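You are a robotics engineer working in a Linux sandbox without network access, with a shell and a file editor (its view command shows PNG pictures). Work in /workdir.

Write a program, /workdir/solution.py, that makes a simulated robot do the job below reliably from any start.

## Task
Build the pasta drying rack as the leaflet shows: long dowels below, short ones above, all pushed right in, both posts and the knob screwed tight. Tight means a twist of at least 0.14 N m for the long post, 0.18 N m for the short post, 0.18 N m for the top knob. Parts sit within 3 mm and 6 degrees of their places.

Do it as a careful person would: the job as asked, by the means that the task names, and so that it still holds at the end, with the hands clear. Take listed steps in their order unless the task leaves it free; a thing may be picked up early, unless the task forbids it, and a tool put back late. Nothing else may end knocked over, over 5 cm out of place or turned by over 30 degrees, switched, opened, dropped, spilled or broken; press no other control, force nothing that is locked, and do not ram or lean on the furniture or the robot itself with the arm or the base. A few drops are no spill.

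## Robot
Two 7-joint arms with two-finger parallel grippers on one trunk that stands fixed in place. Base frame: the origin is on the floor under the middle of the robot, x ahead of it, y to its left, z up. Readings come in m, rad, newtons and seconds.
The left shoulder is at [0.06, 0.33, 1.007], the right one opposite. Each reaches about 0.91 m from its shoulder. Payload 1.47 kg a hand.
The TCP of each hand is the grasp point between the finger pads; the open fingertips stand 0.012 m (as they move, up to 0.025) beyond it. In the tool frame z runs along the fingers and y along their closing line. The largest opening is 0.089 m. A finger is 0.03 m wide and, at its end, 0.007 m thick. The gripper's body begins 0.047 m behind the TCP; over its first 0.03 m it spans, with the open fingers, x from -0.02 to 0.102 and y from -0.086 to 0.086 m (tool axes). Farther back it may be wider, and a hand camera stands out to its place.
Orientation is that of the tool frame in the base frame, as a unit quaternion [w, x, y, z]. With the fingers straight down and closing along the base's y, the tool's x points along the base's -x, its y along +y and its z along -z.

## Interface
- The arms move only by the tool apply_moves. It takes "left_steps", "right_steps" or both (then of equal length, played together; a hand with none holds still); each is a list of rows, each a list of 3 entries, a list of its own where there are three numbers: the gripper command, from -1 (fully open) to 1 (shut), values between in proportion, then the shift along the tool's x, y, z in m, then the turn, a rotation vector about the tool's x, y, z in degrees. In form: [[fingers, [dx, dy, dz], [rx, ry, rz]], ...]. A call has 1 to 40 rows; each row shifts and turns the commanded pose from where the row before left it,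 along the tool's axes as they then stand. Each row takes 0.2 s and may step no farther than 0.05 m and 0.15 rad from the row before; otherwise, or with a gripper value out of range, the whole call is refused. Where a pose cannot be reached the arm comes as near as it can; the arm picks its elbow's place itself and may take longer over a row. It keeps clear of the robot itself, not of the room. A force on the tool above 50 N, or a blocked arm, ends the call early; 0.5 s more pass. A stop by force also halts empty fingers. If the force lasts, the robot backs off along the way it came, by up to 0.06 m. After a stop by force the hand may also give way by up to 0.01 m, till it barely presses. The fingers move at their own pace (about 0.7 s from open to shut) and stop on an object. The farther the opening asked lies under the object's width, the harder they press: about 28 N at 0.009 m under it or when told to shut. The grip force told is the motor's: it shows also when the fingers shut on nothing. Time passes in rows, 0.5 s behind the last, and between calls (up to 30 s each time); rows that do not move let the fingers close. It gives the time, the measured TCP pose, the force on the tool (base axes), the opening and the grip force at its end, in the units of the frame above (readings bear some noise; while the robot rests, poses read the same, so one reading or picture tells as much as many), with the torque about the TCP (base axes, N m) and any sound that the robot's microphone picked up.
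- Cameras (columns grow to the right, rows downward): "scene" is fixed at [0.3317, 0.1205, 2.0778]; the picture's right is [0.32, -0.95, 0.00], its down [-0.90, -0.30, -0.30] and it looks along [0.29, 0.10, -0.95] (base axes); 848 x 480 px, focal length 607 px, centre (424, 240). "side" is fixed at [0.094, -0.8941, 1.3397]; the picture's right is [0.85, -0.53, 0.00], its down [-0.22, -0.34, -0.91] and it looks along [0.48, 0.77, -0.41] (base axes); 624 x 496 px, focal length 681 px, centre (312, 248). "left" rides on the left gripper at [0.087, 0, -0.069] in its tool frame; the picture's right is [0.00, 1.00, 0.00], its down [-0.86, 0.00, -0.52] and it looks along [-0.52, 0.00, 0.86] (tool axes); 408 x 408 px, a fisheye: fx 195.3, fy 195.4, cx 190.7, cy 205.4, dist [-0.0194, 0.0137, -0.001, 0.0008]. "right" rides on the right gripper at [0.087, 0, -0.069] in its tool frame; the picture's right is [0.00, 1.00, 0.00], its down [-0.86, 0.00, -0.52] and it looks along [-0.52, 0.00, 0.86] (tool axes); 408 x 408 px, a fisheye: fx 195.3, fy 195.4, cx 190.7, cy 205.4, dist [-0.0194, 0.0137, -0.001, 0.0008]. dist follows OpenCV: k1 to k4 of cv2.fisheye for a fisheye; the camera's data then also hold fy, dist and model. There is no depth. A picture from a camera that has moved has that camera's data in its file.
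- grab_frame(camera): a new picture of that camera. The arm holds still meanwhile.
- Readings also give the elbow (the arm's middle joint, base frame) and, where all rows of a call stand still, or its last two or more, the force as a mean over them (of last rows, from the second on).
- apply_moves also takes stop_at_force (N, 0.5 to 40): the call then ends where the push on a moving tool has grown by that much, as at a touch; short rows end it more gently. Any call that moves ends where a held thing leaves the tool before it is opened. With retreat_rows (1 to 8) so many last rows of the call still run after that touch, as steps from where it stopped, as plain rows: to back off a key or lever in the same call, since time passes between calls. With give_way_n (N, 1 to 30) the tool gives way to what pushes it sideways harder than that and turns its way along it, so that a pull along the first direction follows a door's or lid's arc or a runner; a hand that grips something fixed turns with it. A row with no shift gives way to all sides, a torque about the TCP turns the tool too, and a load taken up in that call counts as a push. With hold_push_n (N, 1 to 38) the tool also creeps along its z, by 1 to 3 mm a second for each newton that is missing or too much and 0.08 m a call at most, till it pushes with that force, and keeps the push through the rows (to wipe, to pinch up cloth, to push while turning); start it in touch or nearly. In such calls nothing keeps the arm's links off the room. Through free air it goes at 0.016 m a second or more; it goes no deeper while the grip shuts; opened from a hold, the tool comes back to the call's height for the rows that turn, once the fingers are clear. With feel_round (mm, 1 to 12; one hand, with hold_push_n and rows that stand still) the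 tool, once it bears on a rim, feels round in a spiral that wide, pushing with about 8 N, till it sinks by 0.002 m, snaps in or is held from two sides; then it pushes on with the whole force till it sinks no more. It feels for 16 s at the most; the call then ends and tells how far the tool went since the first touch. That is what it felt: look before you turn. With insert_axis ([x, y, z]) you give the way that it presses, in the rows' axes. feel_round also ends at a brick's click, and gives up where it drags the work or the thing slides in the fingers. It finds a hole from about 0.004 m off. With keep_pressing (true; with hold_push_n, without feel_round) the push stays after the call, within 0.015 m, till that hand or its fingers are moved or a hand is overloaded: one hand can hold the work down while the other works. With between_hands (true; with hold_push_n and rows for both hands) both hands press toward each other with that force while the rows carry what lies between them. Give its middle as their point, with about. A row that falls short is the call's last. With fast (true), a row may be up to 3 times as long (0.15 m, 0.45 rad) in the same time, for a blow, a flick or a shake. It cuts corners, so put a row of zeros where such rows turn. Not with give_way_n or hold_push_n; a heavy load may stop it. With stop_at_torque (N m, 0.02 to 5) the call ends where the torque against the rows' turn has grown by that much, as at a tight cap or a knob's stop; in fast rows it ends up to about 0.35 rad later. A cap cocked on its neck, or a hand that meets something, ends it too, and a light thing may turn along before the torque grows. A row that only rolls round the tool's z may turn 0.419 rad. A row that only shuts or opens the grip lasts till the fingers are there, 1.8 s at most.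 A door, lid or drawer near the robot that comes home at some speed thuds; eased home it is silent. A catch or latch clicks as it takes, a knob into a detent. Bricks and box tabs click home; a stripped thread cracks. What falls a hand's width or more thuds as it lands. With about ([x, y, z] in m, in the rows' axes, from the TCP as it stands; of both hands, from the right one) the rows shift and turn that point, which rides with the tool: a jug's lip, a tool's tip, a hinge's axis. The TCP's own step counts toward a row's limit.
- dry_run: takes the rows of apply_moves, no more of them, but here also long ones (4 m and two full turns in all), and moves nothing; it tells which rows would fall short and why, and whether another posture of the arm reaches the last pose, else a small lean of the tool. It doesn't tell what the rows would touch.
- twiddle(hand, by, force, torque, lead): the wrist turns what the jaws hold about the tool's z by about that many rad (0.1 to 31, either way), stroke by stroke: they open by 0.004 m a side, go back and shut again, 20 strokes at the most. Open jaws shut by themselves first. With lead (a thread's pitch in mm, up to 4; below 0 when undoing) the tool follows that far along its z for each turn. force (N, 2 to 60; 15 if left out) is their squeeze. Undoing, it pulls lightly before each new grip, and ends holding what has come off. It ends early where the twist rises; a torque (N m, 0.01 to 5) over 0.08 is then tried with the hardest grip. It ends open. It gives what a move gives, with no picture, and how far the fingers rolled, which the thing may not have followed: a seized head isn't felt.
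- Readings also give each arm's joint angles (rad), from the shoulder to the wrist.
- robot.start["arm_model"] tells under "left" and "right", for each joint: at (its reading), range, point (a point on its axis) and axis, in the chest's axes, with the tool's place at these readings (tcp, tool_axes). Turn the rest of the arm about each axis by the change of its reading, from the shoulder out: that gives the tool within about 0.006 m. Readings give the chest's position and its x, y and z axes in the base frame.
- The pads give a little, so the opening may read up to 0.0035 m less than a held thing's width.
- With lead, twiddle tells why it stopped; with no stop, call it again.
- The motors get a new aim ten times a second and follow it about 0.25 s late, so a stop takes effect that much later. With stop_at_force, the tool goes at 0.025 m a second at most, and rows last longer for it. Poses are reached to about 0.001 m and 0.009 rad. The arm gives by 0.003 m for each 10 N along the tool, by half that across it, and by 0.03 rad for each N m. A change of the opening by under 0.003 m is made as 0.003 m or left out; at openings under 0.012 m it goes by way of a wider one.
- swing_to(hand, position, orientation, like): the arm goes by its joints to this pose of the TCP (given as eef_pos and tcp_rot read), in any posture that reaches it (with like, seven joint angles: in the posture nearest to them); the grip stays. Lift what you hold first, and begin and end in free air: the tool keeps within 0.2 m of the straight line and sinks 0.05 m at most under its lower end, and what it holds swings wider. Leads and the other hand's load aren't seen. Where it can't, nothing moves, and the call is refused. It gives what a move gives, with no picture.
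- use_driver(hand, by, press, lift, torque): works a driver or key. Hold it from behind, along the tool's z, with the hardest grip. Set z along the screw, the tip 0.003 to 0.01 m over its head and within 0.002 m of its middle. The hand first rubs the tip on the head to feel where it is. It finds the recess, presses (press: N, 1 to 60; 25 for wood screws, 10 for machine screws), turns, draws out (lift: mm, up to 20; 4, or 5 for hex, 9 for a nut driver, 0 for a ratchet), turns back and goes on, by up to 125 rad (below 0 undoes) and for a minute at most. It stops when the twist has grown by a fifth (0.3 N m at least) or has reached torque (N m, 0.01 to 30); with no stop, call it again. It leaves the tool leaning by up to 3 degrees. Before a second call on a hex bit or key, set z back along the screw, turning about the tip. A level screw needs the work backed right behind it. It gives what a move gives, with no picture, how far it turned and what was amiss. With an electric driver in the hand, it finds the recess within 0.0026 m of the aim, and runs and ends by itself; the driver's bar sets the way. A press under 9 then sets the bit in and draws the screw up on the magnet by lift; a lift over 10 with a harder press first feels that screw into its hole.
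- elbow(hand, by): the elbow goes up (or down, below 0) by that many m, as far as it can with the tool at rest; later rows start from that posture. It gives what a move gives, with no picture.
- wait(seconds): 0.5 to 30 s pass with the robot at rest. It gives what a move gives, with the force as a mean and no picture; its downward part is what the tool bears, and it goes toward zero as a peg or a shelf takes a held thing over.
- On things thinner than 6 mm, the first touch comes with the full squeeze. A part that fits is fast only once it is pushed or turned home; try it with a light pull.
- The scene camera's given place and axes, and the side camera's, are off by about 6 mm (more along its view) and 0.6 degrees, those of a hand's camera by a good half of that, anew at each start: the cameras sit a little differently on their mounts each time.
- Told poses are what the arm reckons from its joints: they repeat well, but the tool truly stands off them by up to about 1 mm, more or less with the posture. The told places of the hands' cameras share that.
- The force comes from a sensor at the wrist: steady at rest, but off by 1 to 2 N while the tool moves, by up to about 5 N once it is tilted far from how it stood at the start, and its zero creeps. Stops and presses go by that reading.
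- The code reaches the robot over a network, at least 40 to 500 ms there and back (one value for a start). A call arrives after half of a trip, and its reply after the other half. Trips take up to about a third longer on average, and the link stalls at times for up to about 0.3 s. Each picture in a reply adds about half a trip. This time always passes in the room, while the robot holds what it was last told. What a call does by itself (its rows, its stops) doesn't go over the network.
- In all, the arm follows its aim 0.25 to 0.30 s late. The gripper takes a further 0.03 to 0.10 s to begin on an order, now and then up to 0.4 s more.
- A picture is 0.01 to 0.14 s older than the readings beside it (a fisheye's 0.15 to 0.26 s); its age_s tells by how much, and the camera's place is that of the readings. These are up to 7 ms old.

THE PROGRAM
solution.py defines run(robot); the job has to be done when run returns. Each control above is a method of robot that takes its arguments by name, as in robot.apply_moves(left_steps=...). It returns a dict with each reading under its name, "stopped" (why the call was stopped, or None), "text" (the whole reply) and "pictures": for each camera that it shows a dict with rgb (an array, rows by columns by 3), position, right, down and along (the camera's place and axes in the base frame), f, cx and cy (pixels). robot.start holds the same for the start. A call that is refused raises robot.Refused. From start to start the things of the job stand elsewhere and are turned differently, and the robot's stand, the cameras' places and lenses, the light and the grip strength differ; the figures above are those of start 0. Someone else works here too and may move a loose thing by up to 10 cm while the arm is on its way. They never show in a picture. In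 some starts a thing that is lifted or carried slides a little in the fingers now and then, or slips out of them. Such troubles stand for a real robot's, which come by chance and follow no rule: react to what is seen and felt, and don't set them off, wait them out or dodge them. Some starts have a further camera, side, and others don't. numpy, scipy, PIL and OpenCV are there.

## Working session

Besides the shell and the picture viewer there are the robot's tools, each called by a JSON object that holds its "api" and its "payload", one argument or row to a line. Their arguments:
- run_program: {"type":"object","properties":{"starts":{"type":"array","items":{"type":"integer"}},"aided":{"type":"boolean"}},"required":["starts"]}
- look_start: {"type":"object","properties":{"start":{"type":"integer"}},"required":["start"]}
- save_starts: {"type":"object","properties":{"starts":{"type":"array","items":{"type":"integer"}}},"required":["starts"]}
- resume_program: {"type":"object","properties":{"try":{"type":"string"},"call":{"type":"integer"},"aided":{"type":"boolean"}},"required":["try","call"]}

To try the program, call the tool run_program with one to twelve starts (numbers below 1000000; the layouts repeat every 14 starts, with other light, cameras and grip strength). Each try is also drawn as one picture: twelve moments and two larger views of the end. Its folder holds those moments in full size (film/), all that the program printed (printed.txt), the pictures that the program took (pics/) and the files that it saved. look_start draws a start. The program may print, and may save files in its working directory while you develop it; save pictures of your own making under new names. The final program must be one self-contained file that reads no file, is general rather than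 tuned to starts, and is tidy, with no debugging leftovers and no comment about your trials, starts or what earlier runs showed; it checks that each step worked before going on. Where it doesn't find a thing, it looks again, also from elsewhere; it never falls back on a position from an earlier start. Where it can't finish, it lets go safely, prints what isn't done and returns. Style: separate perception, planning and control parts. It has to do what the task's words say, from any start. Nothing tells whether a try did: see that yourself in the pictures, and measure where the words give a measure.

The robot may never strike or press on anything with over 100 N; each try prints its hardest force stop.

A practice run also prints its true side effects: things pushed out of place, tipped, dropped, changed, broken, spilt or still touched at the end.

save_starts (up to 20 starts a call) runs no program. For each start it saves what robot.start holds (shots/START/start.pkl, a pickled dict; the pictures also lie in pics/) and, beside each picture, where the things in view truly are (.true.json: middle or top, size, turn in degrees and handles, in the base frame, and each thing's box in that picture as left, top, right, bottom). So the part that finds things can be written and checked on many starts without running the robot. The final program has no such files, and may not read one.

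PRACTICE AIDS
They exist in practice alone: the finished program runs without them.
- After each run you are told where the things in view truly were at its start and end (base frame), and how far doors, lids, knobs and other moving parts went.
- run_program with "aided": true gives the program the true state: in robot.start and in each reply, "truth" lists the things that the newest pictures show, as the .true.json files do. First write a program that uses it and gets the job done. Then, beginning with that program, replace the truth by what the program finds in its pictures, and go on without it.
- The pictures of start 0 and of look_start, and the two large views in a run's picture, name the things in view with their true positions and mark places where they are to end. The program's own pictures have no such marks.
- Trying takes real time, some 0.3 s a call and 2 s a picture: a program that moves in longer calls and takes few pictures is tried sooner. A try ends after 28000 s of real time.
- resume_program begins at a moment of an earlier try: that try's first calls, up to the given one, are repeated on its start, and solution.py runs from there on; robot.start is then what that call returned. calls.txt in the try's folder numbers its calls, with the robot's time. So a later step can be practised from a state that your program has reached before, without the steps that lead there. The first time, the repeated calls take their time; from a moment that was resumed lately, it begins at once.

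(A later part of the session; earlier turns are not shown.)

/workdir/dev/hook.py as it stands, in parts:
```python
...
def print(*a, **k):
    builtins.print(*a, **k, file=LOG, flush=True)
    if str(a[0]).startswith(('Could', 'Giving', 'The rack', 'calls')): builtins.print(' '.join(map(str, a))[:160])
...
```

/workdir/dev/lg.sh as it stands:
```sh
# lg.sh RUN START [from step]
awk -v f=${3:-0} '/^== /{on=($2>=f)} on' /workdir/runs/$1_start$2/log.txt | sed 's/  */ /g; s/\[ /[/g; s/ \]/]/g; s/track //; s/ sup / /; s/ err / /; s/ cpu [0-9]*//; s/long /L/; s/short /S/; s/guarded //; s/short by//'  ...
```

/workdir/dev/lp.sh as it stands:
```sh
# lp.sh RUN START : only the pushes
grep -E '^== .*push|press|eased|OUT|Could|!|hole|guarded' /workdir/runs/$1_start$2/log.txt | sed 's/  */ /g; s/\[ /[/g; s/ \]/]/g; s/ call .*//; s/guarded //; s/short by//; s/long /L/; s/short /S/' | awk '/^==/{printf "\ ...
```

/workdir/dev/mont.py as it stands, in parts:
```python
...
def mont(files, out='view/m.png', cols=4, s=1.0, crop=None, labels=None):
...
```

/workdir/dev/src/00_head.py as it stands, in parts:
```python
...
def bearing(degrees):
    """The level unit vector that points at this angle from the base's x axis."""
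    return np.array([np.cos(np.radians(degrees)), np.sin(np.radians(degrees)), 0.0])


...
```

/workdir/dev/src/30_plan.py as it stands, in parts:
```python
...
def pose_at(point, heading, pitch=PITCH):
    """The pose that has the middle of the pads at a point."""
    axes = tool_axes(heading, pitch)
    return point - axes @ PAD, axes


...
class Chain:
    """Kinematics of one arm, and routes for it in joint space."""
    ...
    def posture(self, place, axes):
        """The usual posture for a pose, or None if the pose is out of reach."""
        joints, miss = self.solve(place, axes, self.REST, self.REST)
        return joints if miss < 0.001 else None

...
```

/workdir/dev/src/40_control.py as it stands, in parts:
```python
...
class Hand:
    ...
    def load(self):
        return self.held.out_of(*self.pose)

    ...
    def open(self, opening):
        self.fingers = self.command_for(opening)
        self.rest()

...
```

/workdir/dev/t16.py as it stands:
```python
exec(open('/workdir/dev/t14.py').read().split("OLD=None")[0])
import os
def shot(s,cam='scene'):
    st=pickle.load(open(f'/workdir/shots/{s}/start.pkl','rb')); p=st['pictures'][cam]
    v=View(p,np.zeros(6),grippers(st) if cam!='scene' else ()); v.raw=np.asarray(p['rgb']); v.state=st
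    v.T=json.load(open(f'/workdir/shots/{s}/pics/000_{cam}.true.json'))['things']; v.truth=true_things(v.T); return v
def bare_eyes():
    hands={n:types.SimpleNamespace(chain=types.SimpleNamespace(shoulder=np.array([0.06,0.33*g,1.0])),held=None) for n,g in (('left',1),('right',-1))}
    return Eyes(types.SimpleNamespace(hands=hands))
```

{"api": "run_program", "payload": {
  "starts": [24,42,56,61,33,5],
  "aided": true
}}

```text
start 24: the program ran to its end; ended at 1587 s after 1102 calls; force stops 0; side effects: none; picture: runs/044_start24/film.png
truly, at the start (base frame, m): drying rack foot middle [0.698, -0.01, 0.757], turned -99.0 degrees; hub middle [0.61, 0.205, 0.758], turned -90.0 degrees; long dowel middle [0.67, 0.27, 0.761], turned -90.0 degrees; long dowel middle [0.67, 0.31, 0.761], turned -90.0 degrees; long dowel middle [0.67, 0.35, 0.761], turned -90.0 degrees; long dowel middle [0.67, 0.39, 0.761], turned -90.0 degrees; hub middle [0.651, -0.197, 0.758], turned -98.0 degrees; short dowel middle [0.702, -0.269, 0.761], turned -98.0 degrees; short dowel middle [0.696, -0.309, 0.761], turned -98.0 degrees; short dowel middle [0.691, -0.348, 0.761], turned -98.0 degrees; short dowel middle [0.686, -0.388, 0.761], turned -98.0 degrees; long post middle [0.795, 0.21, 0.816], turned -90.0 degrees; short post middle [0.834, -0.226, 0.795], turned -98.0 degrees; top knob middle [0.744, -0.214, 0.763], turned -98.0 degrees; blue rack tray middle [0.695, 0.295, 0.749], turned -90.0 degrees
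truly, at the end (base frame, m): drying rack foot middle [0.601, -0.012, 0.757], turned -89.0 degrees; hub middle [0.601, -0.012, 0.88], turned 132.0 degrees; long dowel middle [0.665, 0.049, 0.878], turned 134.0 degrees; long dowel middle [0.662, -0.075, 0.879], turned 44.0 degrees; long dowel middle [0.535, -0.07, 0.878], turned -48.0 degrees; long dowel middle [0.542, 0.054, 0.879], turned -138.0 degrees; hub middle [0.601, -0.012, 0.968], turned 89.0 degrees; short dowel middle [0.669, -0.013, 0.968], turned 90.0 degrees; short dowel middle [0.602, 0.056, 0.968], turned 180.0 degrees; short dowel middle [0.533, -0.013, 0.968], turned -89.0 degrees; short dowel middle [0.6, -0.08, 0.967], turned -1.0 degrees; long post middle [0.601, -0.012, 0.834], turned -111.0 degrees; short post middle [0.601, -0.012, 0.943], turned -68.0 degrees; top knob middle [0.601, -0.012, 0.999], turned -110.0 degrees; juice glass middle [0.6, 0.8, 0.945], turned -90.0 degrees
The rack is built.
calls 1102 t 1586.5

start 42: the program ran to its end; ended at 1595 s after 1096 calls; force stops 0; side effects: none; picture: runs/044_start42/film.png
truly, at the start (base frame, m): drying rack foot middle [0.687, 0.19, 0.757], turned 170.0 degrees; hub middle [0.599, 0.401, 0.758], turned -92.0 degrees; long dowel middle [0.661, 0.464, 0.761], turned -92.0 degrees; long dowel middle [0.663, 0.504, 0.761], turned -92.0 degrees; long dowel middle [0.664, 0.544, 0.761], turned -92.0 degrees; long dowel middle [0.666, 0.584, 0.761], turned -92.0 degrees; hub middle [0.644, -0.01, 0.758], turned -84.0 degrees; short dowel middle [0.71, -0.069, 0.761], turned -84.0 degrees; short dowel middle [0.714, -0.108, 0.761], turned -84.0 degrees; short dowel middle [0.718, -0.148, 0.761], turned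 -84.0 degrees; short dowel middle [0.722, -0.188, 0.761], turned -84.0 degrees; long post middle [0.784, 0.4, 0.816], turned -92.0 degrees; short post middle [0.829, 0.003, 0.795], turned -84.0 degrees; top knob middle [0.739, -0.005, 0.763], turned -84.0 degrees
truly, at the end (base frame, m): drying rack foot middle [0.602, 0.187, 0.757], turned 169.0 degrees; hub middle [0.601, 0.187, 0.88], turned 136.0 degrees; long dowel middle [0.662, 0.251, 0.878], turned 136.0 degrees; long dowel middle [0.665, 0.126, 0.878], turned 46.0 degrees; long dowel middle [0.539, 0.125, 0.879], turned -45.0 degrees; long dowel middle [0.538, 0.249, 0.879], turned -134.0 degrees; hub middle [0.602, 0.188, 0.968], turned 91.0 degrees; short dowel middle [0.67, 0.189, 0.968], turned 91.0 degrees; short dowel middle [0.603, 0.256, 0.968], turned 179.0 degrees; short dowel middle [0.534, 0.187, 0.967], turned -90.0 degrees; short dowel middle [0.604, 0.12, 0.968], turned 2.0 degrees; long post middle [0.602, 0.187, 0.834], turned -139.0 degrees; short post middle [0.602, 0.187, 0.943], turned -83.0 degrees; top knob middle [0.602, 0.187, 0.999], turned -95.0 degrees
truly, parts that move: white pizza box left side turns from 90 (shut) to 0 (open) degrees: 0 at the start, 0 to 0 on the way, 0 at the end; white pizza box left front ear turns from 90 (shut) to 0 (open) degrees: -0 at the start, -0 to -0 on the way, -0 at the end; white pizza box left back ear turns from 90 (shut) to 0 (open) degrees: 0 at the start, 0 to 0 on the way, 0 at the end
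The rack is built.
calls 1096 t 1595.0

start 56: the program ran to its end; ended at 1388 s after 1139 calls; force stops 0; side effects: none; picture: runs/044_start56/film.png
truly, at the start (base frame, m): drying rack foot middle [0.687, 0.19, 0.757], turned 170.0 degrees; hub middle [0.599, 0.401, 0.758], turned -92.0 degrees; long dowel middle [0.661, 0.464, 0.761], turned -92.0 degrees; long dowel middle [0.663, 0.504, 0.761], turned -92.0 degrees; long dowel middle [0.664, 0.544, 0.761], turned -92.0 degrees; long dowel middle [0.666, 0.584, 0.761], turned -92.0 degrees; hub middle [0.644, -0.01, 0.758], turned -84.0 degrees; short dowel middle [0.71, -0.069, 0.761], turned -84.0 degrees; short dowel middle [0.714, -0.108, 0.761], turned -84.0 degrees; short dowel middle [0.718, -0.148, 0.761], turned -84.0 degrees; short dowel middle [0.722, -0.188, 0.761], turned -84.0 degrees; long post middle [0.784, 0.4, 0.816], turned -92.0 degrees; short post middle [0.829, 0.003, 0.795], turned -84.0 degrees; top knob middle [0.739, -0.005, 0.763], turned -84.0 degrees; blue rack tray middle [0.687, 0.488, 0.749], turned -92.0 degrees
truly, at the end (base frame, m): drying rack foot middle [0.606, 0.184, 0.757], turned 169.0 degrees; hub middle [0.606, 0.184, 0.88], turned 134.0 degrees; long dowel middle [0.668, 0.247, 0.879], turned 136.0 degrees; long dowel middle [0.669, 0.123, 0.879], turned 46.0 degrees; long dowel middle [0.544, 0.121, 0.879], turned -44.0 degrees; long dowel middle [0.546, 0.249, 0.879], turned -137.0 degrees; hub middle [0.606, 0.185, 0.968], turned 89.0 degrees; short dowel middle [0.674, 0.185, 0.969], turned 90.0 degrees; short dowel middle [0.607, 0.253, 0.967], turned 179.0 degrees; short dowel middle [0.538, 0.183, 0.967], turned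 -88.0 degrees; short dowel middle [0.607, 0.116, 0.968], turned 1.0 degrees; long post middle [0.606, 0.184, 0.834], turned -138.0 degrees; short post middle [0.606, 0.184, 0.943], turned -70.0 degrees; top knob middle [0.606, 0.184, 0.999], turned -100.0 degrees
The rack is built.
calls 1139 t 1388.0

start 61: the program ran to its end; ended at 307 s after 222 calls; force stops 0; side effects: pr long post on the floor; picture: runs/044_start61/film.png
truly, at the start (base frame, m): drying rack foot middle [0.687, 0.186, 0.757], turned -92.0 degrees; hub middle [0.613, 0.412, 0.758], turned -98.0 degrees; long dowel middle [0.681, 0.468, 0.761], turned -98.0 degrees; long dowel middle [0.687, 0.508, 0.761], turned -98.0 degrees; long dowel middle [0.692, 0.547, 0.761], turned -98.0 degrees; long dowel middle [0.698, 0.587, 0.761], turned -98.0 degrees; hub middle [0.608, -0.013, 0.758], turned -87.0 degrees; short dowel middle [0.671, -0.075, 0.761], turned -87.0 degrees; short dowel middle [0.673, -0.115, 0.761], turned -87.0 degrees; short dowel middle [0.675, -0.155, 0.761], turned -87.0 degrees; short dowel middle [0.677, -0.195, 0.761], turned -87.0 degrees; long post middle [0.797, 0.391, 0.816], turned -98.0 degrees; short post middle [0.793, -0.009, 0.795], turned -87.0 degrees; top knob middle [0.703, -0.013, 0.763], turned -87.0 degrees; blue rack tray middle [0.709, 0.489, 0.749], turned -98.0 degrees
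truly, at the end (base frame, m): drying rack foot middle [0.598, 0.185, 0.757], turned -91.0 degrees; hub middle [0.613, 0.412, 0.758], turned -98.0 degrees; long dowel middle [0.681, 0.468, 0.761], turned -98.0 degrees; long dowel middle [0.687, 0.508, 0.761], turned -98.0 degrees; long dowel middle [0.692, 0.547, 0.761], turned -98.0 degrees; long dowel middle [0.698, 0.587, 0.761], turned -98.0 degrees; hub middle [0.608, -0.013, 0.758], turned -87.0 degrees; short dowel middle [0.671, -0.075, 0.761], turned -87.0 degrees; short dowel middle [0.673, -0.115, 0.761], turned -87.0 degrees; short dowel middle [0.675, -0.155, 0.761], turned -87.0 degrees; short dowel middle [0.677, -0.195, 0.761], turned -87.0 degrees; long post middle [0.682, 0.49, 0.014], turned 87.0 degrees; short post middle [0.793, -0.009, 0.795], turned -87.0 degrees; top knob middle [0.703, -0.013, 0.763], turned -87.0 degrees
Could not set the long post on: the long post has slipped out of the fingers.
Could not set the long post on: the long post does not stay in one place.
Could not set the long post on: the long post does not stay in one place.
Could not set the long post on: the long post does not stay in one place.
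Giving up. Not done: set the long post on; screw the long post tight; slide a hub onto the long post; turn a hole of that hub to the side; push long dowel 1 in;
calls 222 t 307.1

start 33: the program ran to its end; ended at 1751 s after 1276 calls; force stops 0; side effects: none; picture: runs/044_start33/film.png
truly, at the start (base frame, m): drying rack foot middle [0.687, 0.186, 0.757], turned -92.0 degrees; hub middle [0.613, 0.412, 0.758], turned -98.0 degrees; long dowel middle [0.681, 0.468, 0.761], turned -98.0 degrees; long dowel middle [0.687, 0.508, 0.761], turned -98.0 degrees; long dowel middle [0.692, 0.547, 0.761], turned -98.0 degrees; long dowel middle [0.698, 0.587, 0.761], turned -98.0 degrees; hub middle [0.608, -0.013, 0.758], turned -87.0 degrees; short dowel middle [0.671, -0.075, 0.761], turned -87.0 degrees; short dowel middle [0.673, -0.115, 0.761], turned -87.0 degrees; short dowel middle [0.675, -0.155, 0.761], turned -87.0 degrees; short dowel middle [0.677, -0.195, 0.761], turned -87.0 degrees; long post middle [0.797, 0.391, 0.816], turned -98.0 degrees; short post middle [0.793, -0.009, 0.795], turned -87.0 degrees; top knob middle [0.703, -0.013, 0.763], turned -87.0 degrees; grey rack tray middle [0.697, -0.098, 0.749], turned -87.0 degrees
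truly, at the end (base frame, m): drying rack foot middle [0.617, 0.182, 0.757], turned -84.0 degrees; hub middle [0.617, 0.183, 0.88], turned 135.0 degrees; long dowel middle [0.681, 0.243, 0.88], turned 133.0 degrees; long dowel middle [0.679, 0.119, 0.879], turned 44.0 degrees; long dowel middle [0.556, 0.119, 0.878], turned -43.0 degrees; long dowel middle [0.556, 0.247, 0.879], turned -137.0 degrees; hub middle [0.617, 0.182, 0.968], turned 1.0 degrees; short dowel middle [0.685, 0.186, 0.968], turned 93.0 degrees; short dowel middle [0.614, 0.251, 0.967], turned -177.0 degrees; short dowel middle [0.549, 0.179, 0.967], turned -87.0 degrees; short dowel middle [0.619, 0.114, 0.967], turned 2.0 degrees; long post middle [0.617, 0.182, 0.834], turned -137.0 degrees; short post middle [0.617, 0.182, 0.943], turned -88.0 degrees; top knob middle [0.617, 0.182, 0.999], turned -100.0 degrees
Could not push long dowel 1 in: the dowel does not go home.
The rack is built.
calls 1276 t 1750.4

start 5: the program ran to its end; ended at 1542 s after 1203 calls; force stops 0; side effects: none; picture: runs/044_start5/film.png
truly, at the start (base frame, m): drying rack foot middle [0.687, 0.186, 0.757], turned -92.0 degrees; hub middle [0.613, 0.412, 0.758], turned -98.0 degrees; long dowel middle [0.681, 0.468, 0.761], turned -98.0 degrees; long dowel middle [0.687, 0.508, 0.761], turned -98.0 degrees; long dowel middle [0.692, 0.547, 0.761], turned -98.0 degrees; long dowel middle [0.697, 0.587, 0.761], turned -98.0 degrees; hub middle [0.608, -0.013, 0.758], turned -87.0 degrees; short dowel middle [0.671, -0.075, 0.761], turned -87.0 degrees; short dowel middle [0.673, -0.115, 0.761], turned -87.0 degrees; short dowel middle [0.675, -0.154, 0.761], turned -87.0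 degrees; short dowel middle [0.677, -0.194, 0.761], turned -87.0 degrees; long post middle [0.797, 0.392, 0.816], turned -98.0 degrees; short post middle [0.793, -0.008, 0.795], turned -87.0 degrees; top knob middle [0.703, -0.013, 0.763], turned -87.0 degrees; grey rack tray middle [0.697, -0.098, 0.749], turned -87.0 degrees
truly, at the end (base frame, m): drying rack foot middle [0.593, 0.198, 0.757], turned -96.0 degrees; hub middle [0.593, 0.198, 0.88], turned 131.0 degrees; long dowel middle [0.661, 0.255, 0.878], turned 130.0 degrees; long dowel middle [0.652, 0.133, 0.879], turned 42.0 degrees; long dowel middle [0.527, 0.141, 0.879], turned -49.0 degrees; long dowel middle [0.537, 0.266, 0.879], turned -141.0 degrees; hub middle [0.593, 0.198, 0.968], turned -3.0 degrees; short dowel middle [0.661, 0.193, 0.967], turned 87.0 degrees; short dowel middle [0.596, 0.266, 0.968], turned 177.0 degrees; short dowel middle [0.525, 0.201, 0.967], turned -93.0 degrees; short dowel middle [0.589, 0.13, 0.968], turned -3.0 degrees; long post middle [0.593, 0.198, 0.834], turned -148.0 degrees; short post middle [0.593, 0.198, 0.943], turned -93.0 degrees; top knob middle [0.593, 0.198, 0.999], turned -88.0 degrees
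Could not turn a hole of that hub to the side: the hub does not turn.
The rack is built.
calls 1203 t 1541.9
```

```bash
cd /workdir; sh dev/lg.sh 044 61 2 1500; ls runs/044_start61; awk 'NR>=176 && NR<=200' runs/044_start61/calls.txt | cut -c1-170
```

```text
== 2 set the Lpost on call 98 t 150 | #17 Lpost 1.00 [-0.7 0.9 -0.9]; #18 Lpost 1.00 [-0.8 1.1 -0.9]; rack #19 [598 185] [0.2 1.5]; rack #20 [598 185] [1.7 0.6]; load moved [-0.7 0.4 -0.8] #20 Lpost 0.76 [-1.1 0.4 0.2]; ! apply_moves 187.1 ['stopped in row 2 (left hand): the held thing left the tool; the commanded pose is now the measured one']; ! apply_moves 188.1 ['heard: thud, thud, thud'];Could not set the Lpost on: the long post has slipped out of the fingers.;
== 2 set the Lpost on call 135 t 203 | #22 Lpost 0.51 [16.2 -504.2 801.1] TILT 90; #23 Lpost 1.00 [21.5 -501.8 801.] TILT 90; #24 Lpost 0.58 [111.6 -498.6 801.] TILT 90; #25 Lpost 0.59 [15.2 -501.8 801.] TILT 90; #26 Lpost 1.00 [21.1 -501.8 801.] TILT 90; #27 Lpost 0.59 [111.6 -498.8 801.] TILT 90;Could not set the Lpost on: the long post does not stay in one place.;
== 2 set the Lpost on call 164 t 237 | #29 Lpost 0.73 [15.4 -500.4 801.1] TILT 90; #30 Lpost 1.00 [22.3 -502. 801.] TILT 90; #31 Lpost 0.55 [112. -498.9 801.] TILT 90; #32 Lpost 0.71 [15.3 -501. 801.] TILT 90; #33 Lpost 1.00 [22.1 -501.9 801.] TILT 90; #34 Lpost 0.54 [111.6 -498.7 801.] TILT 90;Could not set the Lpost on: the long post does not stay in one place.;
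== 2 set the Lpost on call 193 t 274 | #36 Lpost 0.60 [15.7 -505.6 801.1] TILT 90; #37 Lpost 1.00 [21.7 -502.7 801.] TILT 90; #38 Lpost 0.58 [111.7 -498.8 801.] TILT 90; #39 Lpost 0.64 [15.6 -501.7 801.] TILT 90; #40 Lpost 1.00 [22. -501.6 801.] TILT 90; #41 Lpost 0.59 [111.9 -498.5 801.] TILT 90;Could not set the Lpost on: the long post does not stay in one place.;Giving up. Not done: set the Lpost on; screw the long post tight; slide a hub onto the long post; turn a hole of that hub to the side; push long dowel 1 in; turn the hub on; push long dowel 2 in; turn the hub on; push long dowel 3 in; turn the hub on; push long dowel 4 in; turn the hub on; set the Spost on; screw the short post tight; slide a hub onto the short post; turn a hole of that hub to the side; push short dowel 1 in; turn the hub on; push short dowel 2 in; turn the hub on; push short dowel 3 in; turn the hub on; push short dowel 4 in; turn the hub on; stagger the tiers; set the top knob on; screw the top knob tight; take the hands away;calls 222 t 307.1;spot [595. 186.3 738.9];

calls.txt
film
film.png
log.txt
pics
printed.txt
s00.state
s01.state
s02.state
solution.py
v001.pkl
v002.pkl
v003.pkl
v004.pkl
v005.pkl
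v006.pkl
v007.pkl
v008.pkl
v009.pkl
v010.pkl
v011.pkl
v012.pkl
v013.pkl
v014.pkl
v015.pkl
v016.pkl
v017.pkl
v018.pkl
v019.pkl
v020.pkl
v021.pkl
v022.pkl
v023.pkl
v024.pkl
v025.pkl
v026.pkl
v027.pkl
v028.pkl
v029.pkl
v030.pkl
v031.pkl
v032.pkl
v033.pkl
v034.pkl
v035.pkl
v036.pkl
v037.pkl
v038.pkl
v039.pkl
v040.pkl
v041.pkl
176 252.8 s grab_frame
177 254.0 s apply_moves
178 255.2 s wait
179 255.4 s grab_frame
180 257.3 s swing_to
181 258.5 s wait
182 258.7 s grab_frame
183 260.4 s swing_to
184 261.7 s wait
185 261.9 s grab_frame
186 263.8 s apply_moves
187 265.0 s wait
188 265.1 s grab_frame
189 266.3 s apply_moves
190 268.1 s apply_moves
191 270.1 s swing_to
192 271.6 s swing_to
193 273.5 s swing_to
194 274.5 s apply_moves
195 275.5 s apply_moves
196 276.7 s wait
197 276.9 s grab_frame
198 278.7 s swing_to
199 280.9 s swing_to
200 283.0 s swing_to
```

View /workdir/runs/044_start61/film.png

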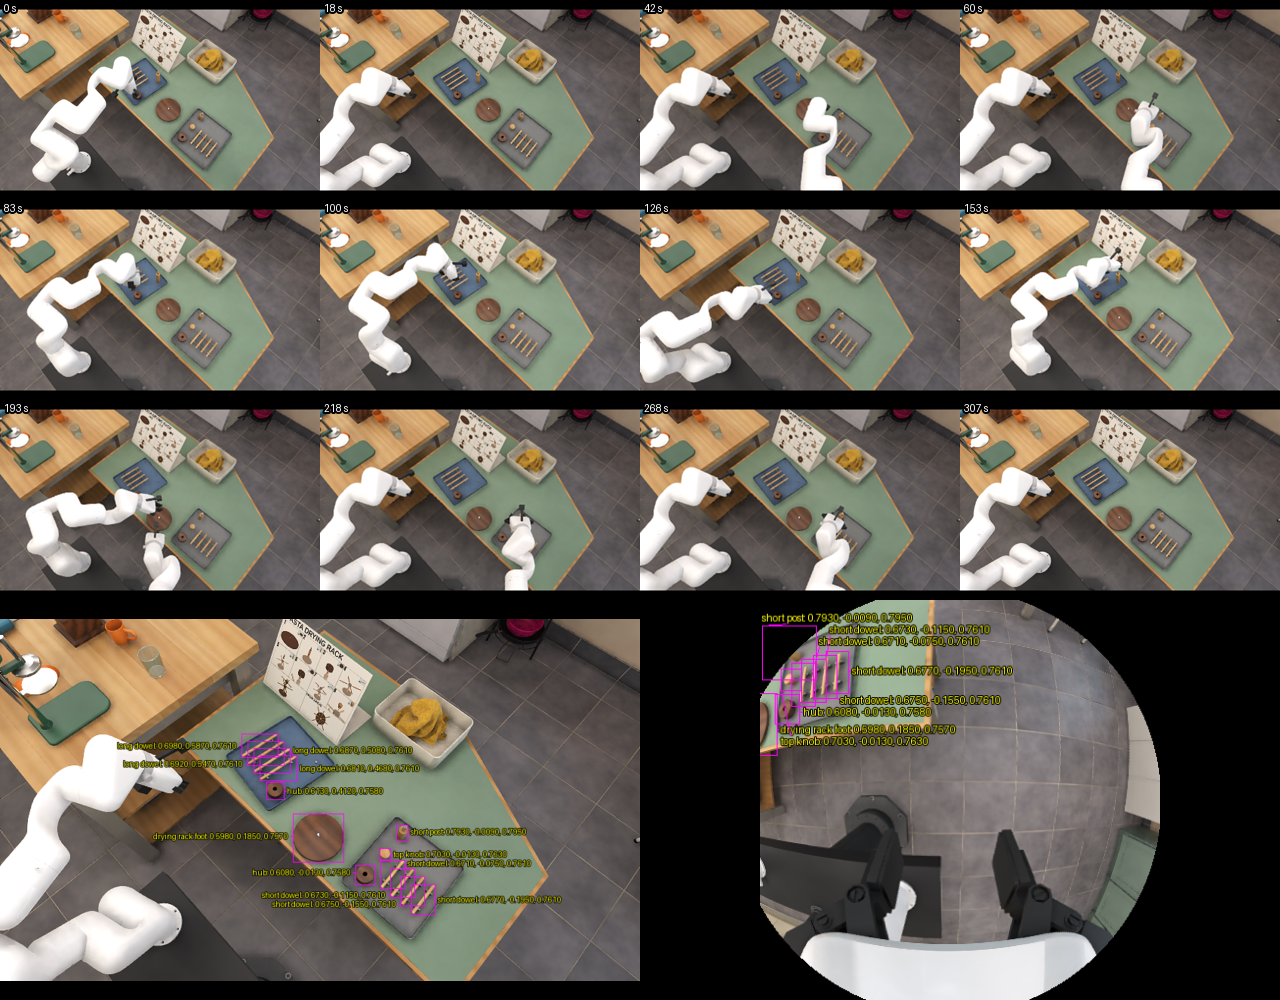

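```bash
cd /workdir; awk 'NR>=104 && NR<=132' runs/044_start61/calls.txt | cut -c1-60 | paste -sd' '; grep -h "left the tool\|heard" runs/04[0-4]_start*/log.txt | cut -c1-140 | sort | uniq -c | sort -rn | head -20; for s in 24 42 56 33 5; do echo; echo S$s; grep -E 'load moved' runs/044_start$s/log.txt | sed 's/  */ /g; s/\[ /[/g; s/ \]/]/g; s/ load moved//; s/ #[0-9]*//; s/ sup//; s/long /L/; s/short /S/; s/ dyaw.*//' | paste -sd';' | cut -c1-900; done; cat > dev/t24.py <<'E'
exec(open('/workdir/dev/t16.py').read())
ims=[V('044',61,n).raw for n in (19,20)]
mont(ims,cols=2,s=1.5,labels=['19','20'])
E
python dev/t24.py
```

```text
104 158.3 s wait 105 158.5 s grab_frame 106 159.6 s apply_moves 107 164.3 s apply_moves 108 165.3 s apply_moves 109 166.3 s apply_moves 110 167.2 s apply_moves 111 168.6 s apply_moves 112 170.0 s apply_moves 113 171.3 s apply_moves 114 173.4 s swing_to 115 175.5 s swing_to 116 177.1 s swing_to 117 178.6 s swing_to 118 180.6 s swing_to 119 181.8 s wait 120 182.0 s grab_frame 121 183.3 s wait 122 183.5 s grab_frame 123 187.1 s apply_moves 124 188.1 s apply_moves 125 189.0 s apply_moves 126 190.0 s apply_moves 127 191.0 s apply_moves 128 192.2 s apply_moves 129 193.3 s apply_moves 130 195.2 s swing_to 131 197.0 s swing_to 132 198.0 s apply_moves
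      1    ! swing_to 932.0 ['stopped (right hand): the held thing left the tool; the commanded pose is now the measured one']
      1    ! apply_moves 995.9 ['stopped in row 1 (right hand): the held thing left the tool; the commanded pose is now the measured one']
      1    ! apply_moves 995.1 ['stopped in row 1 (right hand): the held thing left the tool; the commanded pose is now the measured one']
      1    ! apply_moves 975.7 ['stopped in row 1 (right hand): the held thing left the tool; the commanded pose is now the measured one']
      1    ! apply_moves 960.1 ['stops so far: 1', 'stopped in row 1 (right hand): the held thing left the tool; the commanded pose is now the measu
      1    ! apply_moves 956.9 ['stopped in row 1 (left hand): the held thing left the tool; the commanded pose is now the measured one']
      1    ! apply_moves 905.3 ['stopped in row 1 (left hand): the held thing left the tool; the commanded pose is now the measured one']
      1    ! apply_moves 889.4 ['stopped in row 1 (right hand): the held thing left the tool; the commanded pose is now the measured one']
      1    ! apply_moves 874.4 ['stopped in row 1 (right hand): the held thing left the tool; the commanded pose is now the measured one']
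      1    ! apply_moves 869.4 ['stopped in row 1 (right hand): the held thing left the tool; the commanded pose is now the measured one']
      1    ! apply_moves 860.7 ['stopped in row 1 (right hand): the held thing left the tool; the commanded pose is now the measured one']
      1    ! apply_moves 816.2 ['stopped in row 1 (right hand): the held thing left the tool; the commanded pose is now the measured one']
      1    ! apply_moves 809.0 ['stopped in row 1 (right hand): the held thing left the tool; the commanded pose is now the measured one']
      1    ! apply_moves 794.6 ['stopped in row 1 (right hand): the held thing left the tool; the commanded pose is now the measured one']
      1    ! apply_moves 785.2 ['stopped in row 1 (right hand): the held thing left the tool; the commanded pose is now the measured one']
      1    ! apply_moves 774.0 ['stopped in row 1 (right hand): the held thing left the tool; the commanded pose is now the measured one']
      1    ! apply_moves 773.3 ['stopped in row 1 (right hand): the held thing left the tool; the commanded pose is now the measured one']
      1    ! apply_moves 771.6 ['stopped in row 1 (right hand): the held thing left the tool; the commanded pose is now the measured one']
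      1    ! apply_moves 722.5 ['stopped in row 2 (right hand): the held thing left the tool; the commanded pose is now the measured one']
      1    ! apply_moves 706.0 ['stopped in row 1 (right hand): the held thing left the tool; the commanded pose is now the measured one']

S24
 [-0.6 -1.7 -0.3] Lpost 0.72 err [-1.4 -1.7 0.2]; [1. -1.5 -0.5] hub 0.70 err [-0.7 -0.3 -0.6]; [-1.3 -0.9 -0.5] Ldowel 0.75 err [-1.3 0.5 0.3]; [-1.1 -1.1 -1.1] Ldowel 0.79 err [-1.5 0.3 -0.2]; [-1.2 -0.2 -1.5] Ldowel 0.74 err [-1.5 1. 0.1]; [-1.2 -1.3 -0.6] Ldowel 0.76 err [-1.2 -0.5 0.2]; [0.3 0. -0.5] Spost 0.71 err [-0.6 -0.6 -0.4]; [0.2 0.4 -0.7] hub 0.64 err [-0.1 -0. -0.8]; [0.1 -1. -0.1] Sdowel 0.90 err [-0.4 -1. 0.1]; [-0.2 -0.9 0.] Sdowel 0.87 err [0.1 -0.8 -0.1]; [0. -0.6 -0.1] Sdowel 0.90 err [-0.1 -0.2 0.2]; [-0.2 -0.3 -0.2] Sdowel 0.90 err [-0.2 -0.6 -0.1]; [-0.1 0.1 0.1] top knob 0.82 err [0. -0.4 0.2]

S42
 [-0.6 -1.4 -0.8] Lpost 0.75 err [-0.9 -1.5 -0.3]; [0.4 -1.2 -1.2] hub 0.52 err [-0.6 -1.4 -0.6]; [-1.1 -2.4 0.3] Ldowel 0.72 err [-0.6 -1.6 -0.9]; [-0.9 -1.9 -0.7] Ldowel 0.79 err [-1.1 -1.2 -0.6]; [-0.7 -1.7 -0.5] Ldowel 0.74 err [-1.3 -1. -0.5]; [-0.8 -4.4 -0.5] Ldowel 0.74 err [-1.1 -3.7 -0.5]; [0.1 -0.6 -0.7] Spost 0.63 err [-1.1 -0.4 -1.]; [0.4 0.3 0.] hub 0.73 err [-0.8 0.3 -0.]; [0.3 -0.8 0.3] Sdowel 0.84 err [-0.2 -0.9 -0.7]; [0.3 -1.3 0.2] Sdowel 0.90 err [0. -1.5 -0.8]; [0.1 -0.8 -0.4] Sdowel 0.90 err [0.1 -0.4 0.6]; [0.3 -1.3 0.2] Sdowel 0.92 err [-0.3 -0.5 -0.8]; [-0.6 -0.5 -0.1] top knob 0.90 err [-1.1 0.8 -0.2] TILT 1

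S56
 [-0.8 -0.4 -1.7] Lpost 0.78 err [-1.6 -0. -0.6]; [-0.6 0.4 -0.1] hub 0.67 err [-0.9 0. 0.] TILT 1; [-0.2 0.5 -0.1] Ldowel 0.76 err [-0.7 1.5 0.2]; [-0.5 -0.8 -0.6] Ldowel 0.77 err [-0.7 1. -0.]; [-0.4 0.4 -0.5] Ldowel 0.78 err [-0.5 1.4 -0.9]; [-1.3 10.5 -0.8] Ldowel 0.81 err [-1. 1. -0.2]; [-0.2 -0.3 -0.1] Spost 0.58 err [0.3 0.4 -0.1]; [0.9 0.6 -0.2] hub 0.69 err [1.1 1.1 0.7]; [0.2 0.1 0.4] Sdowel 0.88 err [0. 1.3 0.1]; [0.6 1.7 -0.] Sdowel 0.89 err [0.8 1.1 0.1]; [0.6 0.5 -0.] Sdowel 0.90 err [0.5 0.9 0.1]; [0.2 -0.8 0.4] Sdowel 0.90 err [0.7 0.7 -0.2]; [-0.2 -0.5 0.] top knob 0.74 err [-0. 0.2 0.4]

S33
 [-0.1 0.9 -0.1] Lpost 0.66 err [-0.3 0.9 0.7]; [-0.6 1.5 0.7] hub 0.67 err [0. 0.5 1.2]; [0.2 1.6 0.6] Ldowel 0.80 err [0.7 2.9 1.1]; [0.2 2.7 0.5] Ldowel 0.84 err [0.3 3.3 1.]; [0.1 2.4 0.4] Ldowel 0.83 err [0.5 2.7 1.1]; [0.3 1.7 0.4] Ldowel 0.79 err [0.2 2.7 0.5]; [0.4 0. -0.8] Spost 0.61 err [0.4 -1.2 -0.5]; [-0.2 -0.1 -0.3] hub 0.66 err [-0.9 -1.8 -0.1]; [0.6 0.8 0.4] Sdowel 0.93 err [-0.3 -0.1 -0.2]; [0.4 0.3 0.6] Sdowel 0.93 err [0.1 0.4 -0.1]; [0.4 0. 0.6] Sdowel 0.95 err [-0.1 0.3 0.2]; [0.2 0.8 0.3] Sdowel 0.85 err [-0.1 0.6 0.7]; [-0.2 -0.4 -0.4] top knob 1.00 err [-0.1 -1.5 -0.]

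S5
 [-0.1 0.2 -0.3] Lpost 0.81 err [-0.7 1. -0.6]; [-0.4 0.6 -0.1] hub 0.75 err [-0.4 1.1 0.1]; [-0. 0.8 0.8] Ldowel 0.74 err [-0.5 1.8 1.2]; [0.3 0.7 -0.1] Ldowel 0.79 err [0.3 1.5 0.2]; [-0. 1.1 -0.6] Ldowel 0.79 err [0.2 2. -0.3]; [0.3 1.4 -0.4] Ldowel 0.77 err [-0. 1.7 -0.3]; [0.8 -0.1 -0.6] Spost 0.50 err [0.5 -0.6 -0.1]; [0.5 0.1 -0.3] hub 0.71 err [1.1 -0.3 0.3]; [0.6 -1.4 0.1] Sdowel 0.95 err [0.5 -0.4 0.2]; [0.5 -0.6 -0.1] Sdowel 0.93 err [0.2 -0.5 0.5]; [0.3 -0.2 -0.1] Sdowel 0.96 err [0.1 -0.4 -0.]; [0.7 1.1 -0.3] Sdowel 0.94 err [0.5 -0.4 0.1]; [-0.1 -0.5 -0.3] top knob 0.75 err [0.2 -0.9 0.2]
```

View /workdir/view/m.png

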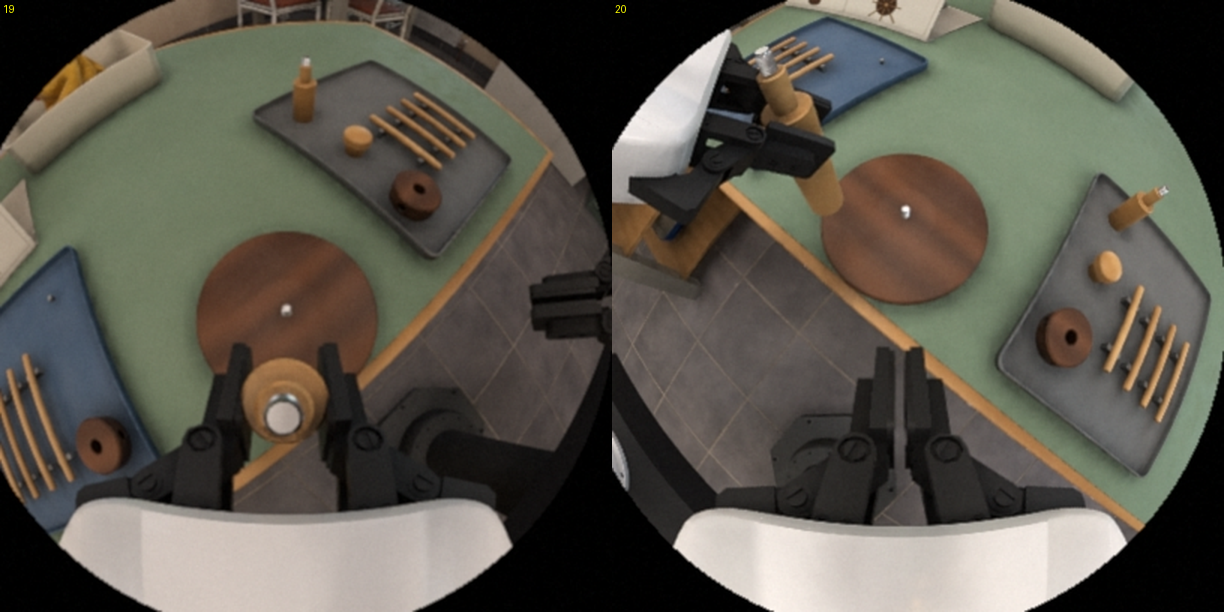

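```bash
cd /workdir; cat > dev/t25.py <<'E'
exec(open('/workdir/dev/t16.py').read())
st=pickle.load(open(f'/workdir/shots/33/start.pkl','rb'))
ch=Chain(st,'left')
print('max x of the pad at table level (and 0.13 above), left hand; rows y, columns heading')
H=(0,45,90,135,180,-135,-90,-45)
for pitch in (0,12,45):
    print('pitch',pitch,H)
    for y in (0.0,0.15,0.33,0.55):
        row=[]
        for h in H:
            best=0
            for x in np.arange(.54,.96,.03):
                if all(ch.posture(*pose_at(np.array([x,y,z]),h,pitch)) is not None for z in (.756,.89)): best=x
                elif best: break
            row.append('%.2f'%best)
        print('  y',y,*row)
print('mount with a level hand')
for z in (.85,.95,1.02,1.08):
    print(z,[ ''.join('#' if ch.posture(*pose_at(np.array([.6,y,z])-b*bearing(-40),-40,p)) is not None else '.' for p in (80,90,100) for b in (0,.07)) for y in (-.02,.2)])
E
time python dev/t25.py; python - <<'E'
import json
for t in json.load(open('/workdir/shots/33/pics/000_scene.true.json'))['things']: print(t['name'],t.get('size'))
E
```

```text
max x of the pad at table level (and 0.13 above), left hand; rows y, columns heading
pitch 0 (0, 45, 90, 135, 180, -135, -90, -45)
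  y 0.0 0.66 0.66 0.69 0.69 0.69 0.69 0.66 0.66
  y 0.15 0.72 0.72 0.72 0.75 0.75 0.72 0.72 0.72
  y 0.33 0.75 0.75 0.75 0.75 0.00 0.75 0.75 0.75
  y 0.55 0.72 0.72 0.72 0.72 0.00 0.72 0.72 0.72
pitch 12 (0, 45, 90, 135, 180, -135, -90, -45)
  y 0.0 0.72 0.69 0.63 0.63 0.63 0.66 0.69 0.72
  y 0.15 0.78 0.75 0.72 0.69 0.69 0.69 0.75 0.78
  y 0.33 0.81 0.78 0.75 0.72 0.00 0.72 0.75 0.78
  y 0.55 0.78 0.78 0.75 0.69 0.00 0.66 0.69 0.75
pitch 45 (0, 45, 90, 135, 180, -135, -90, -45)
  y 0.0 0.84 0.72 0.54 0.00 0.00 0.60 0.75 0.84
  y 0.15 0.90 0.81 0.66 0.54 0.54 0.63 0.78 0.87
  y 0.33 0.93 0.87 0.75 0.60 0.00 0.60 0.75 0.87
  y 0.55 0.90 0.87 0.78 0.63 0.00 0.00 0.63 0.81
mount with a level hand
0.85 ['#####.', '####..']
0.95 ['###.#.', '######']
1.02 ['######', '######']
1.08 ['######', '######']
drying rack foot [0.17, 0.17, 0.034]
hub [0.058, 0.058, 0.026]
long dowel [0.01, 0.01, 0.155]
long dowel [0.01, 0.01, 0.155]
long dowel [0.01, 0.01, 0.155]
long dowel [0.01, 0.01, 0.155]
hub [0.058, 0.058, 0.026]
short dowel [0.01, 0.01, 0.115]
short dowel [0.01, 0.01, 0.115]
short dowel [0.01, 0.01, 0.115]
short dowel [0.01, 0.01, 0.115]
long post [0.028, 0.028, 0.143]
short post [0.028, 0.028, 0.1]
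top knob [0.034, 0.034, 0.036]
grey rack tray [0.28, 0.3, 0.018]
real	0m25.707s
user	0m25.773s
sys	0m0.068s
```

```bash
cd /workdir; sh dev/lg.sh 044 5 5 900 | head -3; sh dev/lp.sh 044 33 2300 | sed -n '4,5p'; for s in 24 42 56 33 5; do echo "S$s $(grep -c 'sag' runs/044_start$s/log.txt) palm pushes; last OUT per dowel: $(awk '/^== /{if(o)printf "%s ",o; o=""} /OUT/{o=$2"/"$(NF-4)}' runs/044_start$s/log.txt); stagger $(grep '  stagger' runs/044_start$s/log.txt | awk '{printf "%s ",$2}') twist $(grep twist runs/044_start$s/log.txt | awk '{printf "%s ",$2}')"; done
```

```text
== 5 turn a hole of that hub to the side call 216 t 308 | rack #28 [598 186] [-0. 1.3]; hole 78.8 0.8; rack #29 [598 186] [-0.3 1.]; rack #30 [597 186] [0.4 1.1]; hole 98.3 -0.7;
== 6 push Ldowel 1 in call 234 t 329 | #31 Ldowel 1.00 [0.3 0.8 0.3] dyaw 0.3 slope 0.0; #32 Ldowel 0.98 [-0.3 0.4 0.3] dyaw 0.3 slope 0.0; rack #33 [597 186] [0.2 1.2]; rack #34 [597 186] [1.4 -0.7]; load moved [-0. 0.8 0.8] #34 Ldowel 0.74 [-0.5 1.8 1.2] dyaw -0.0 slope 0.0 TILT 92; hole 98.1 -0.9; rack #35 [597 186] [0.1 1.2]; hole 98.6 -0.4; rack #36 [597 186] [1.2 -0.4]; rack #37 [598 186] [-0.2 0.8]; l stop Sby [0. 5.2 0.4] F [-0.2 1.3 0.]; press F [-3 24 1] yield [1 1 0] 0.1/5 0.2/9 0.4/13 0.6/18 5.1/19 11.5/19 12.2/24; eased [0.7 -0.4 0.9] [-0.4 1.4 -3.1] w 57.6; rack #38 [598 185] [0.5 1.6]; spokes 0.5 0.1; OUT -0.0 true 0.1 tilt 91 yaw -1;
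== 6 push Ldowel 1 in | OUT 6.9 true 8.2 tilt 92 yaw -4; OUT 13.7 true 7.5 tilt 92 yaw -4; OUT 13.8 sag 1.2 true 7.5 tilt 92 yaw -4; l stop  [-1.3 12.7 0.] F [0.3 0.2 -0.2]; press F [-12 37 2] yield [6 -5 -1] 0.1/4 0.3/10 0.1/14 0.3/18 0.5/22 1.5/26 2.0/29 2.5/34 2.9/37 3.4/37 3.8/36 3.8/37 3.9/36 4.9/39 5.1/37 6.6/35 7.3/37 7.2/37 6.5/38; eased [1.5 -1.2 1.] [0.9 2.6 -0.4] w 58.0; OUT 5.4 true 3.5 tilt 91 yaw -3; OUT 5.4 sag 2.1 true 3.5 tilt 91 yaw -3; l stop  [-1. 12.9 -0.6] F [-0.6 0.9 -0.4]; press F [-12 38 3] yield [8 -7 0] -0.4/5 -0.4/8 -0.4/14 -0.4/17 -0.3/22 -0.0/27 3.0/29 3.3/36 3.4/35 4.0/38 3.5/36 3.8/37 3.6/36 4.1/39 4.5/36 3.5/39; eased [1.6 -2.1 0.7] [1.5 3.7 0.6] w 58.0; OUT 0.5 true 0.5 tilt 90 yaw -3;
== 8 push Ldowel 2 in | hole 93.4 err -0.6; hole 93.3 err -0.7; l stop  [-0. 6.5 0.6] F [0.1 1.6 0.9]; press F [-5 28 1] yield [4 0 0] -0.0/5 0.1/10 0.3/14 0.3/18 1.0/22 4.0/25 4.3/28; eased [3.1 -1.3 0.6] [7.4 3.5 0.] w 58.0; OUT 9.5 true 9.5 tilt 92 yaw -6; OUT 9.7 sag 2.8 true 9.5 tilt 92 yaw -6; l stop  [-0.4 13.2 0.4] F [-0.2 0.9 -0.1]; press F [-8 34 1] yield [4 -4 1] -0.5/6 0.1/11 0.1/14 0.0/20 0.2/25 0.7/29 0.5/35 0.6/33 1.5/36 1.6/36 2.0/34 2.1/35 2.3/32 2.8/38 4.6/32 7.4/34 9.4/33 10.2/34 10.7/36 10.9/35; eased [1. -0.1 0.5] [0.3 3.7 -2.5] w 57.6; OUT -3.4 true 0.2 tilt 88 yaw -2;
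S24 1 palm pushes; last OUT per dowel: 0.2/-0.2 0.9/0.4 0.9/0.2 0.7/-0.5 -0.2/-0.6 -0.2/0.6 -1.2/0.5 0.6/0.1 ; stagger -2.3 6.0  twist 0.43 0.37 0.39 
S42 1 palm pushes; last OUT per dowel: -0.7/0.1 -0.1/-0.5 -0.6/0.6 -0.4/0.1 -1.9/0.4 0.1/0.1 -1.1/0.1 -1.2/0.3 ; stagger -5.4 4.5  twist 0.38 0.38 0.36 
S56 2 palm pushes; last OUT per dowel: -0.7/0.5 -0.1/0.1 -0.4/0.1 0.4/0.3 0.1/0.4 -0.4/0.2 -0.8/0.2 -0.6/0.4 ; stagger -7.9 5.0  twist 0.36 0.38 0.39 
S33 5 palm pushes; last OUT per dowel: 8.3/8.3 0.5/0.5 -3.4/0.2 -1.3/0.0 -1.7/0.1 0.3/0.2 0.9/0.2 0.3/-0.1 0.5/0.9 ; stagger -3.4 5.8  twist 0.37 0.40 0.39 
S5 2 palm pushes; last OUT per dowel: -0.0/0.1 1.4/0.5 0.8/0.1 0.3/-0.4 0.0/0.4 -0.0/0.1 0.0/0.0 0.2/0.3 ; stagger 5.8  twist 0.38 0.37 0.43 
```

```bash
cd /workdir; sh dev/lg.sh 044 5 17 900 | head -3; sh dev/lg.sh 044 33 6 2600 | sed -n 2p; sh dev/lg.sh 044 33 6 330 | sed -n 3p
```

```text
== 17 turn a hole of that hub to the side call 637 t 839 | rack #76 [599 186] [0.6 -0.4]; hole -76.3 -1.3; rack #77 [599 186] [0.6 0.]; rack #78 [599 186] [-0. 0.2]; hole -108.6 0.4; rack #79 [599 186] [0.7 0.3]; rack #80 [599 186] [0.6 -0.2]; hole -112.7 0.3; rack #81 [599 186] [0.8 0.5];Could not turn a hole of that hub to the side: the hub does not turn.;
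== 17 turn a hole of that hub to the side call 692 t 911 | rack #82 [599 187] [0.6 -0.4]; hole -107.9 0.1; rack #83 [599 187] [0.3 -0.6]; rack #84 [599 187] [0.3 -0.2]; hole -107.1 -2.1; rack #85 [599 187] [0.3 -0.5]; rack #86 [599 186] [0.4 0.5]; hole -104.6 0.4;
== 6 push Ldowel 1 in call 232 t 348 | #31 Ldowel 0.98 [0.1 0.2 0.5] dyaw -0.3 slope 0.0; #32 Ldowel 1.00 [-0.6 0.6 0.5] dyaw 0.3 slope 0.0; rack #33 [603 184] [0.7 2.6]; rack #34 [603 184] [1. -2.1]; load moved [0.2 1.6 0.6] #34 Ldowel 0.80 [0.7 2.9 1.1] dyaw 0.2 slope 0.0; hole 103.6 -2.4; rack #35 [603 184] [0.5 2.6]; hole 104.3 -1.7; rack #36 [603 184] [-1.1 -0.9]; rack #37 [603 185] [0.4 1.7]; l stop Sby [-2.4 9.5 0.9] F [-0.6 0. 0.2]; l end Sby [-0.7 3.9 -1.] F [-2.7 5.4 0.]; ! apply_moves 416.7 ['stopped in row 1 (right hand): the arm was blocked; the commanded pose is now the measured one']; press F [-10 21 1] yield [2 2 0] -0.1/9 0.1/13 -0.0/17 0.0/21 2.4/24 8.3/22 14.2/23 21.6/-0; eased [2.2 0.3 0.9] [7.5 2.6 0.] w 58.0; rack #38 [600 183] [5.3 1.3]; spokes 3.8 3.1; OUT 11.5 true 9.8 tilt 90 yaw -6; OUT 11.3 sag -0.1 true 9.8 tilt 90 yaw -6; l stop Sby [-2.2 13.1 -0.4] F [0.1 1.4 -0.7]; ! apply_moves 445.6 ['stopped in row 1 (right hand): the arm was blocked; the commanded pose is now the measured one']; press F [-14 19 -3] yield [2 0 0] 0.1/4 -0.1/8 -0.0/13 0.1/17 0.1/21 0.3/1; eased [2.2 -0.6 0.9] [7.7 3. -0.3] w 58.0; rack #40 [600 183] [1.3 0.7]; spokes -1.5 1.6; OUT 11.3 true 9.8 tilt 87 yaw -6; OUT 10.8 sag -2.9 true 9.8 tilt 87 yaw -6; l stop Sby [-2.9 12.8 -1.] F [-0.3 1.7 0.2]; press F [-13 31 0] yield [3 -4 1] -0.1/6 -0.1/9 0.0/13 0.1/18 0.2/22 0.4/27 1.2/33 1.4/35 1.8/34 1.9/36 2.0/34 2.2/33 2.5/34 2.9/36 3.2/36 3.6/33; eased [1.1 -0.5 1.4] [1.2 1. -0.2] w 58.0; rack #42 [602 181] [0.5 1.1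]; spokes -2.0 0.6; OUT 8.3 true 8.3 tilt 89 yaw -5;Could not push Ldowel 1 in: the dowel does not go home.;
== 6 push Ldowel 1 in call 362 t 510 | rack #43 [603 181] [0.8 1.4]; spokes 2.2 0.8; OUT 6.9 true 8.2 tilt 92 yaw -4; rack #44 [603 181] [-0.9 -1.1]; rack #45 [600 185] [2. -5.4]; spokes 0.5 1.5; OUT 13.7 true 7.5 tilt 92 yaw -4; OUT 13.8 sag 1.2 true 7.5 tilt 92 yaw -4; l stop Sby [-1.3 12.7 0.] F [0.3 0.2 -0.2]; press F [-12 3
```

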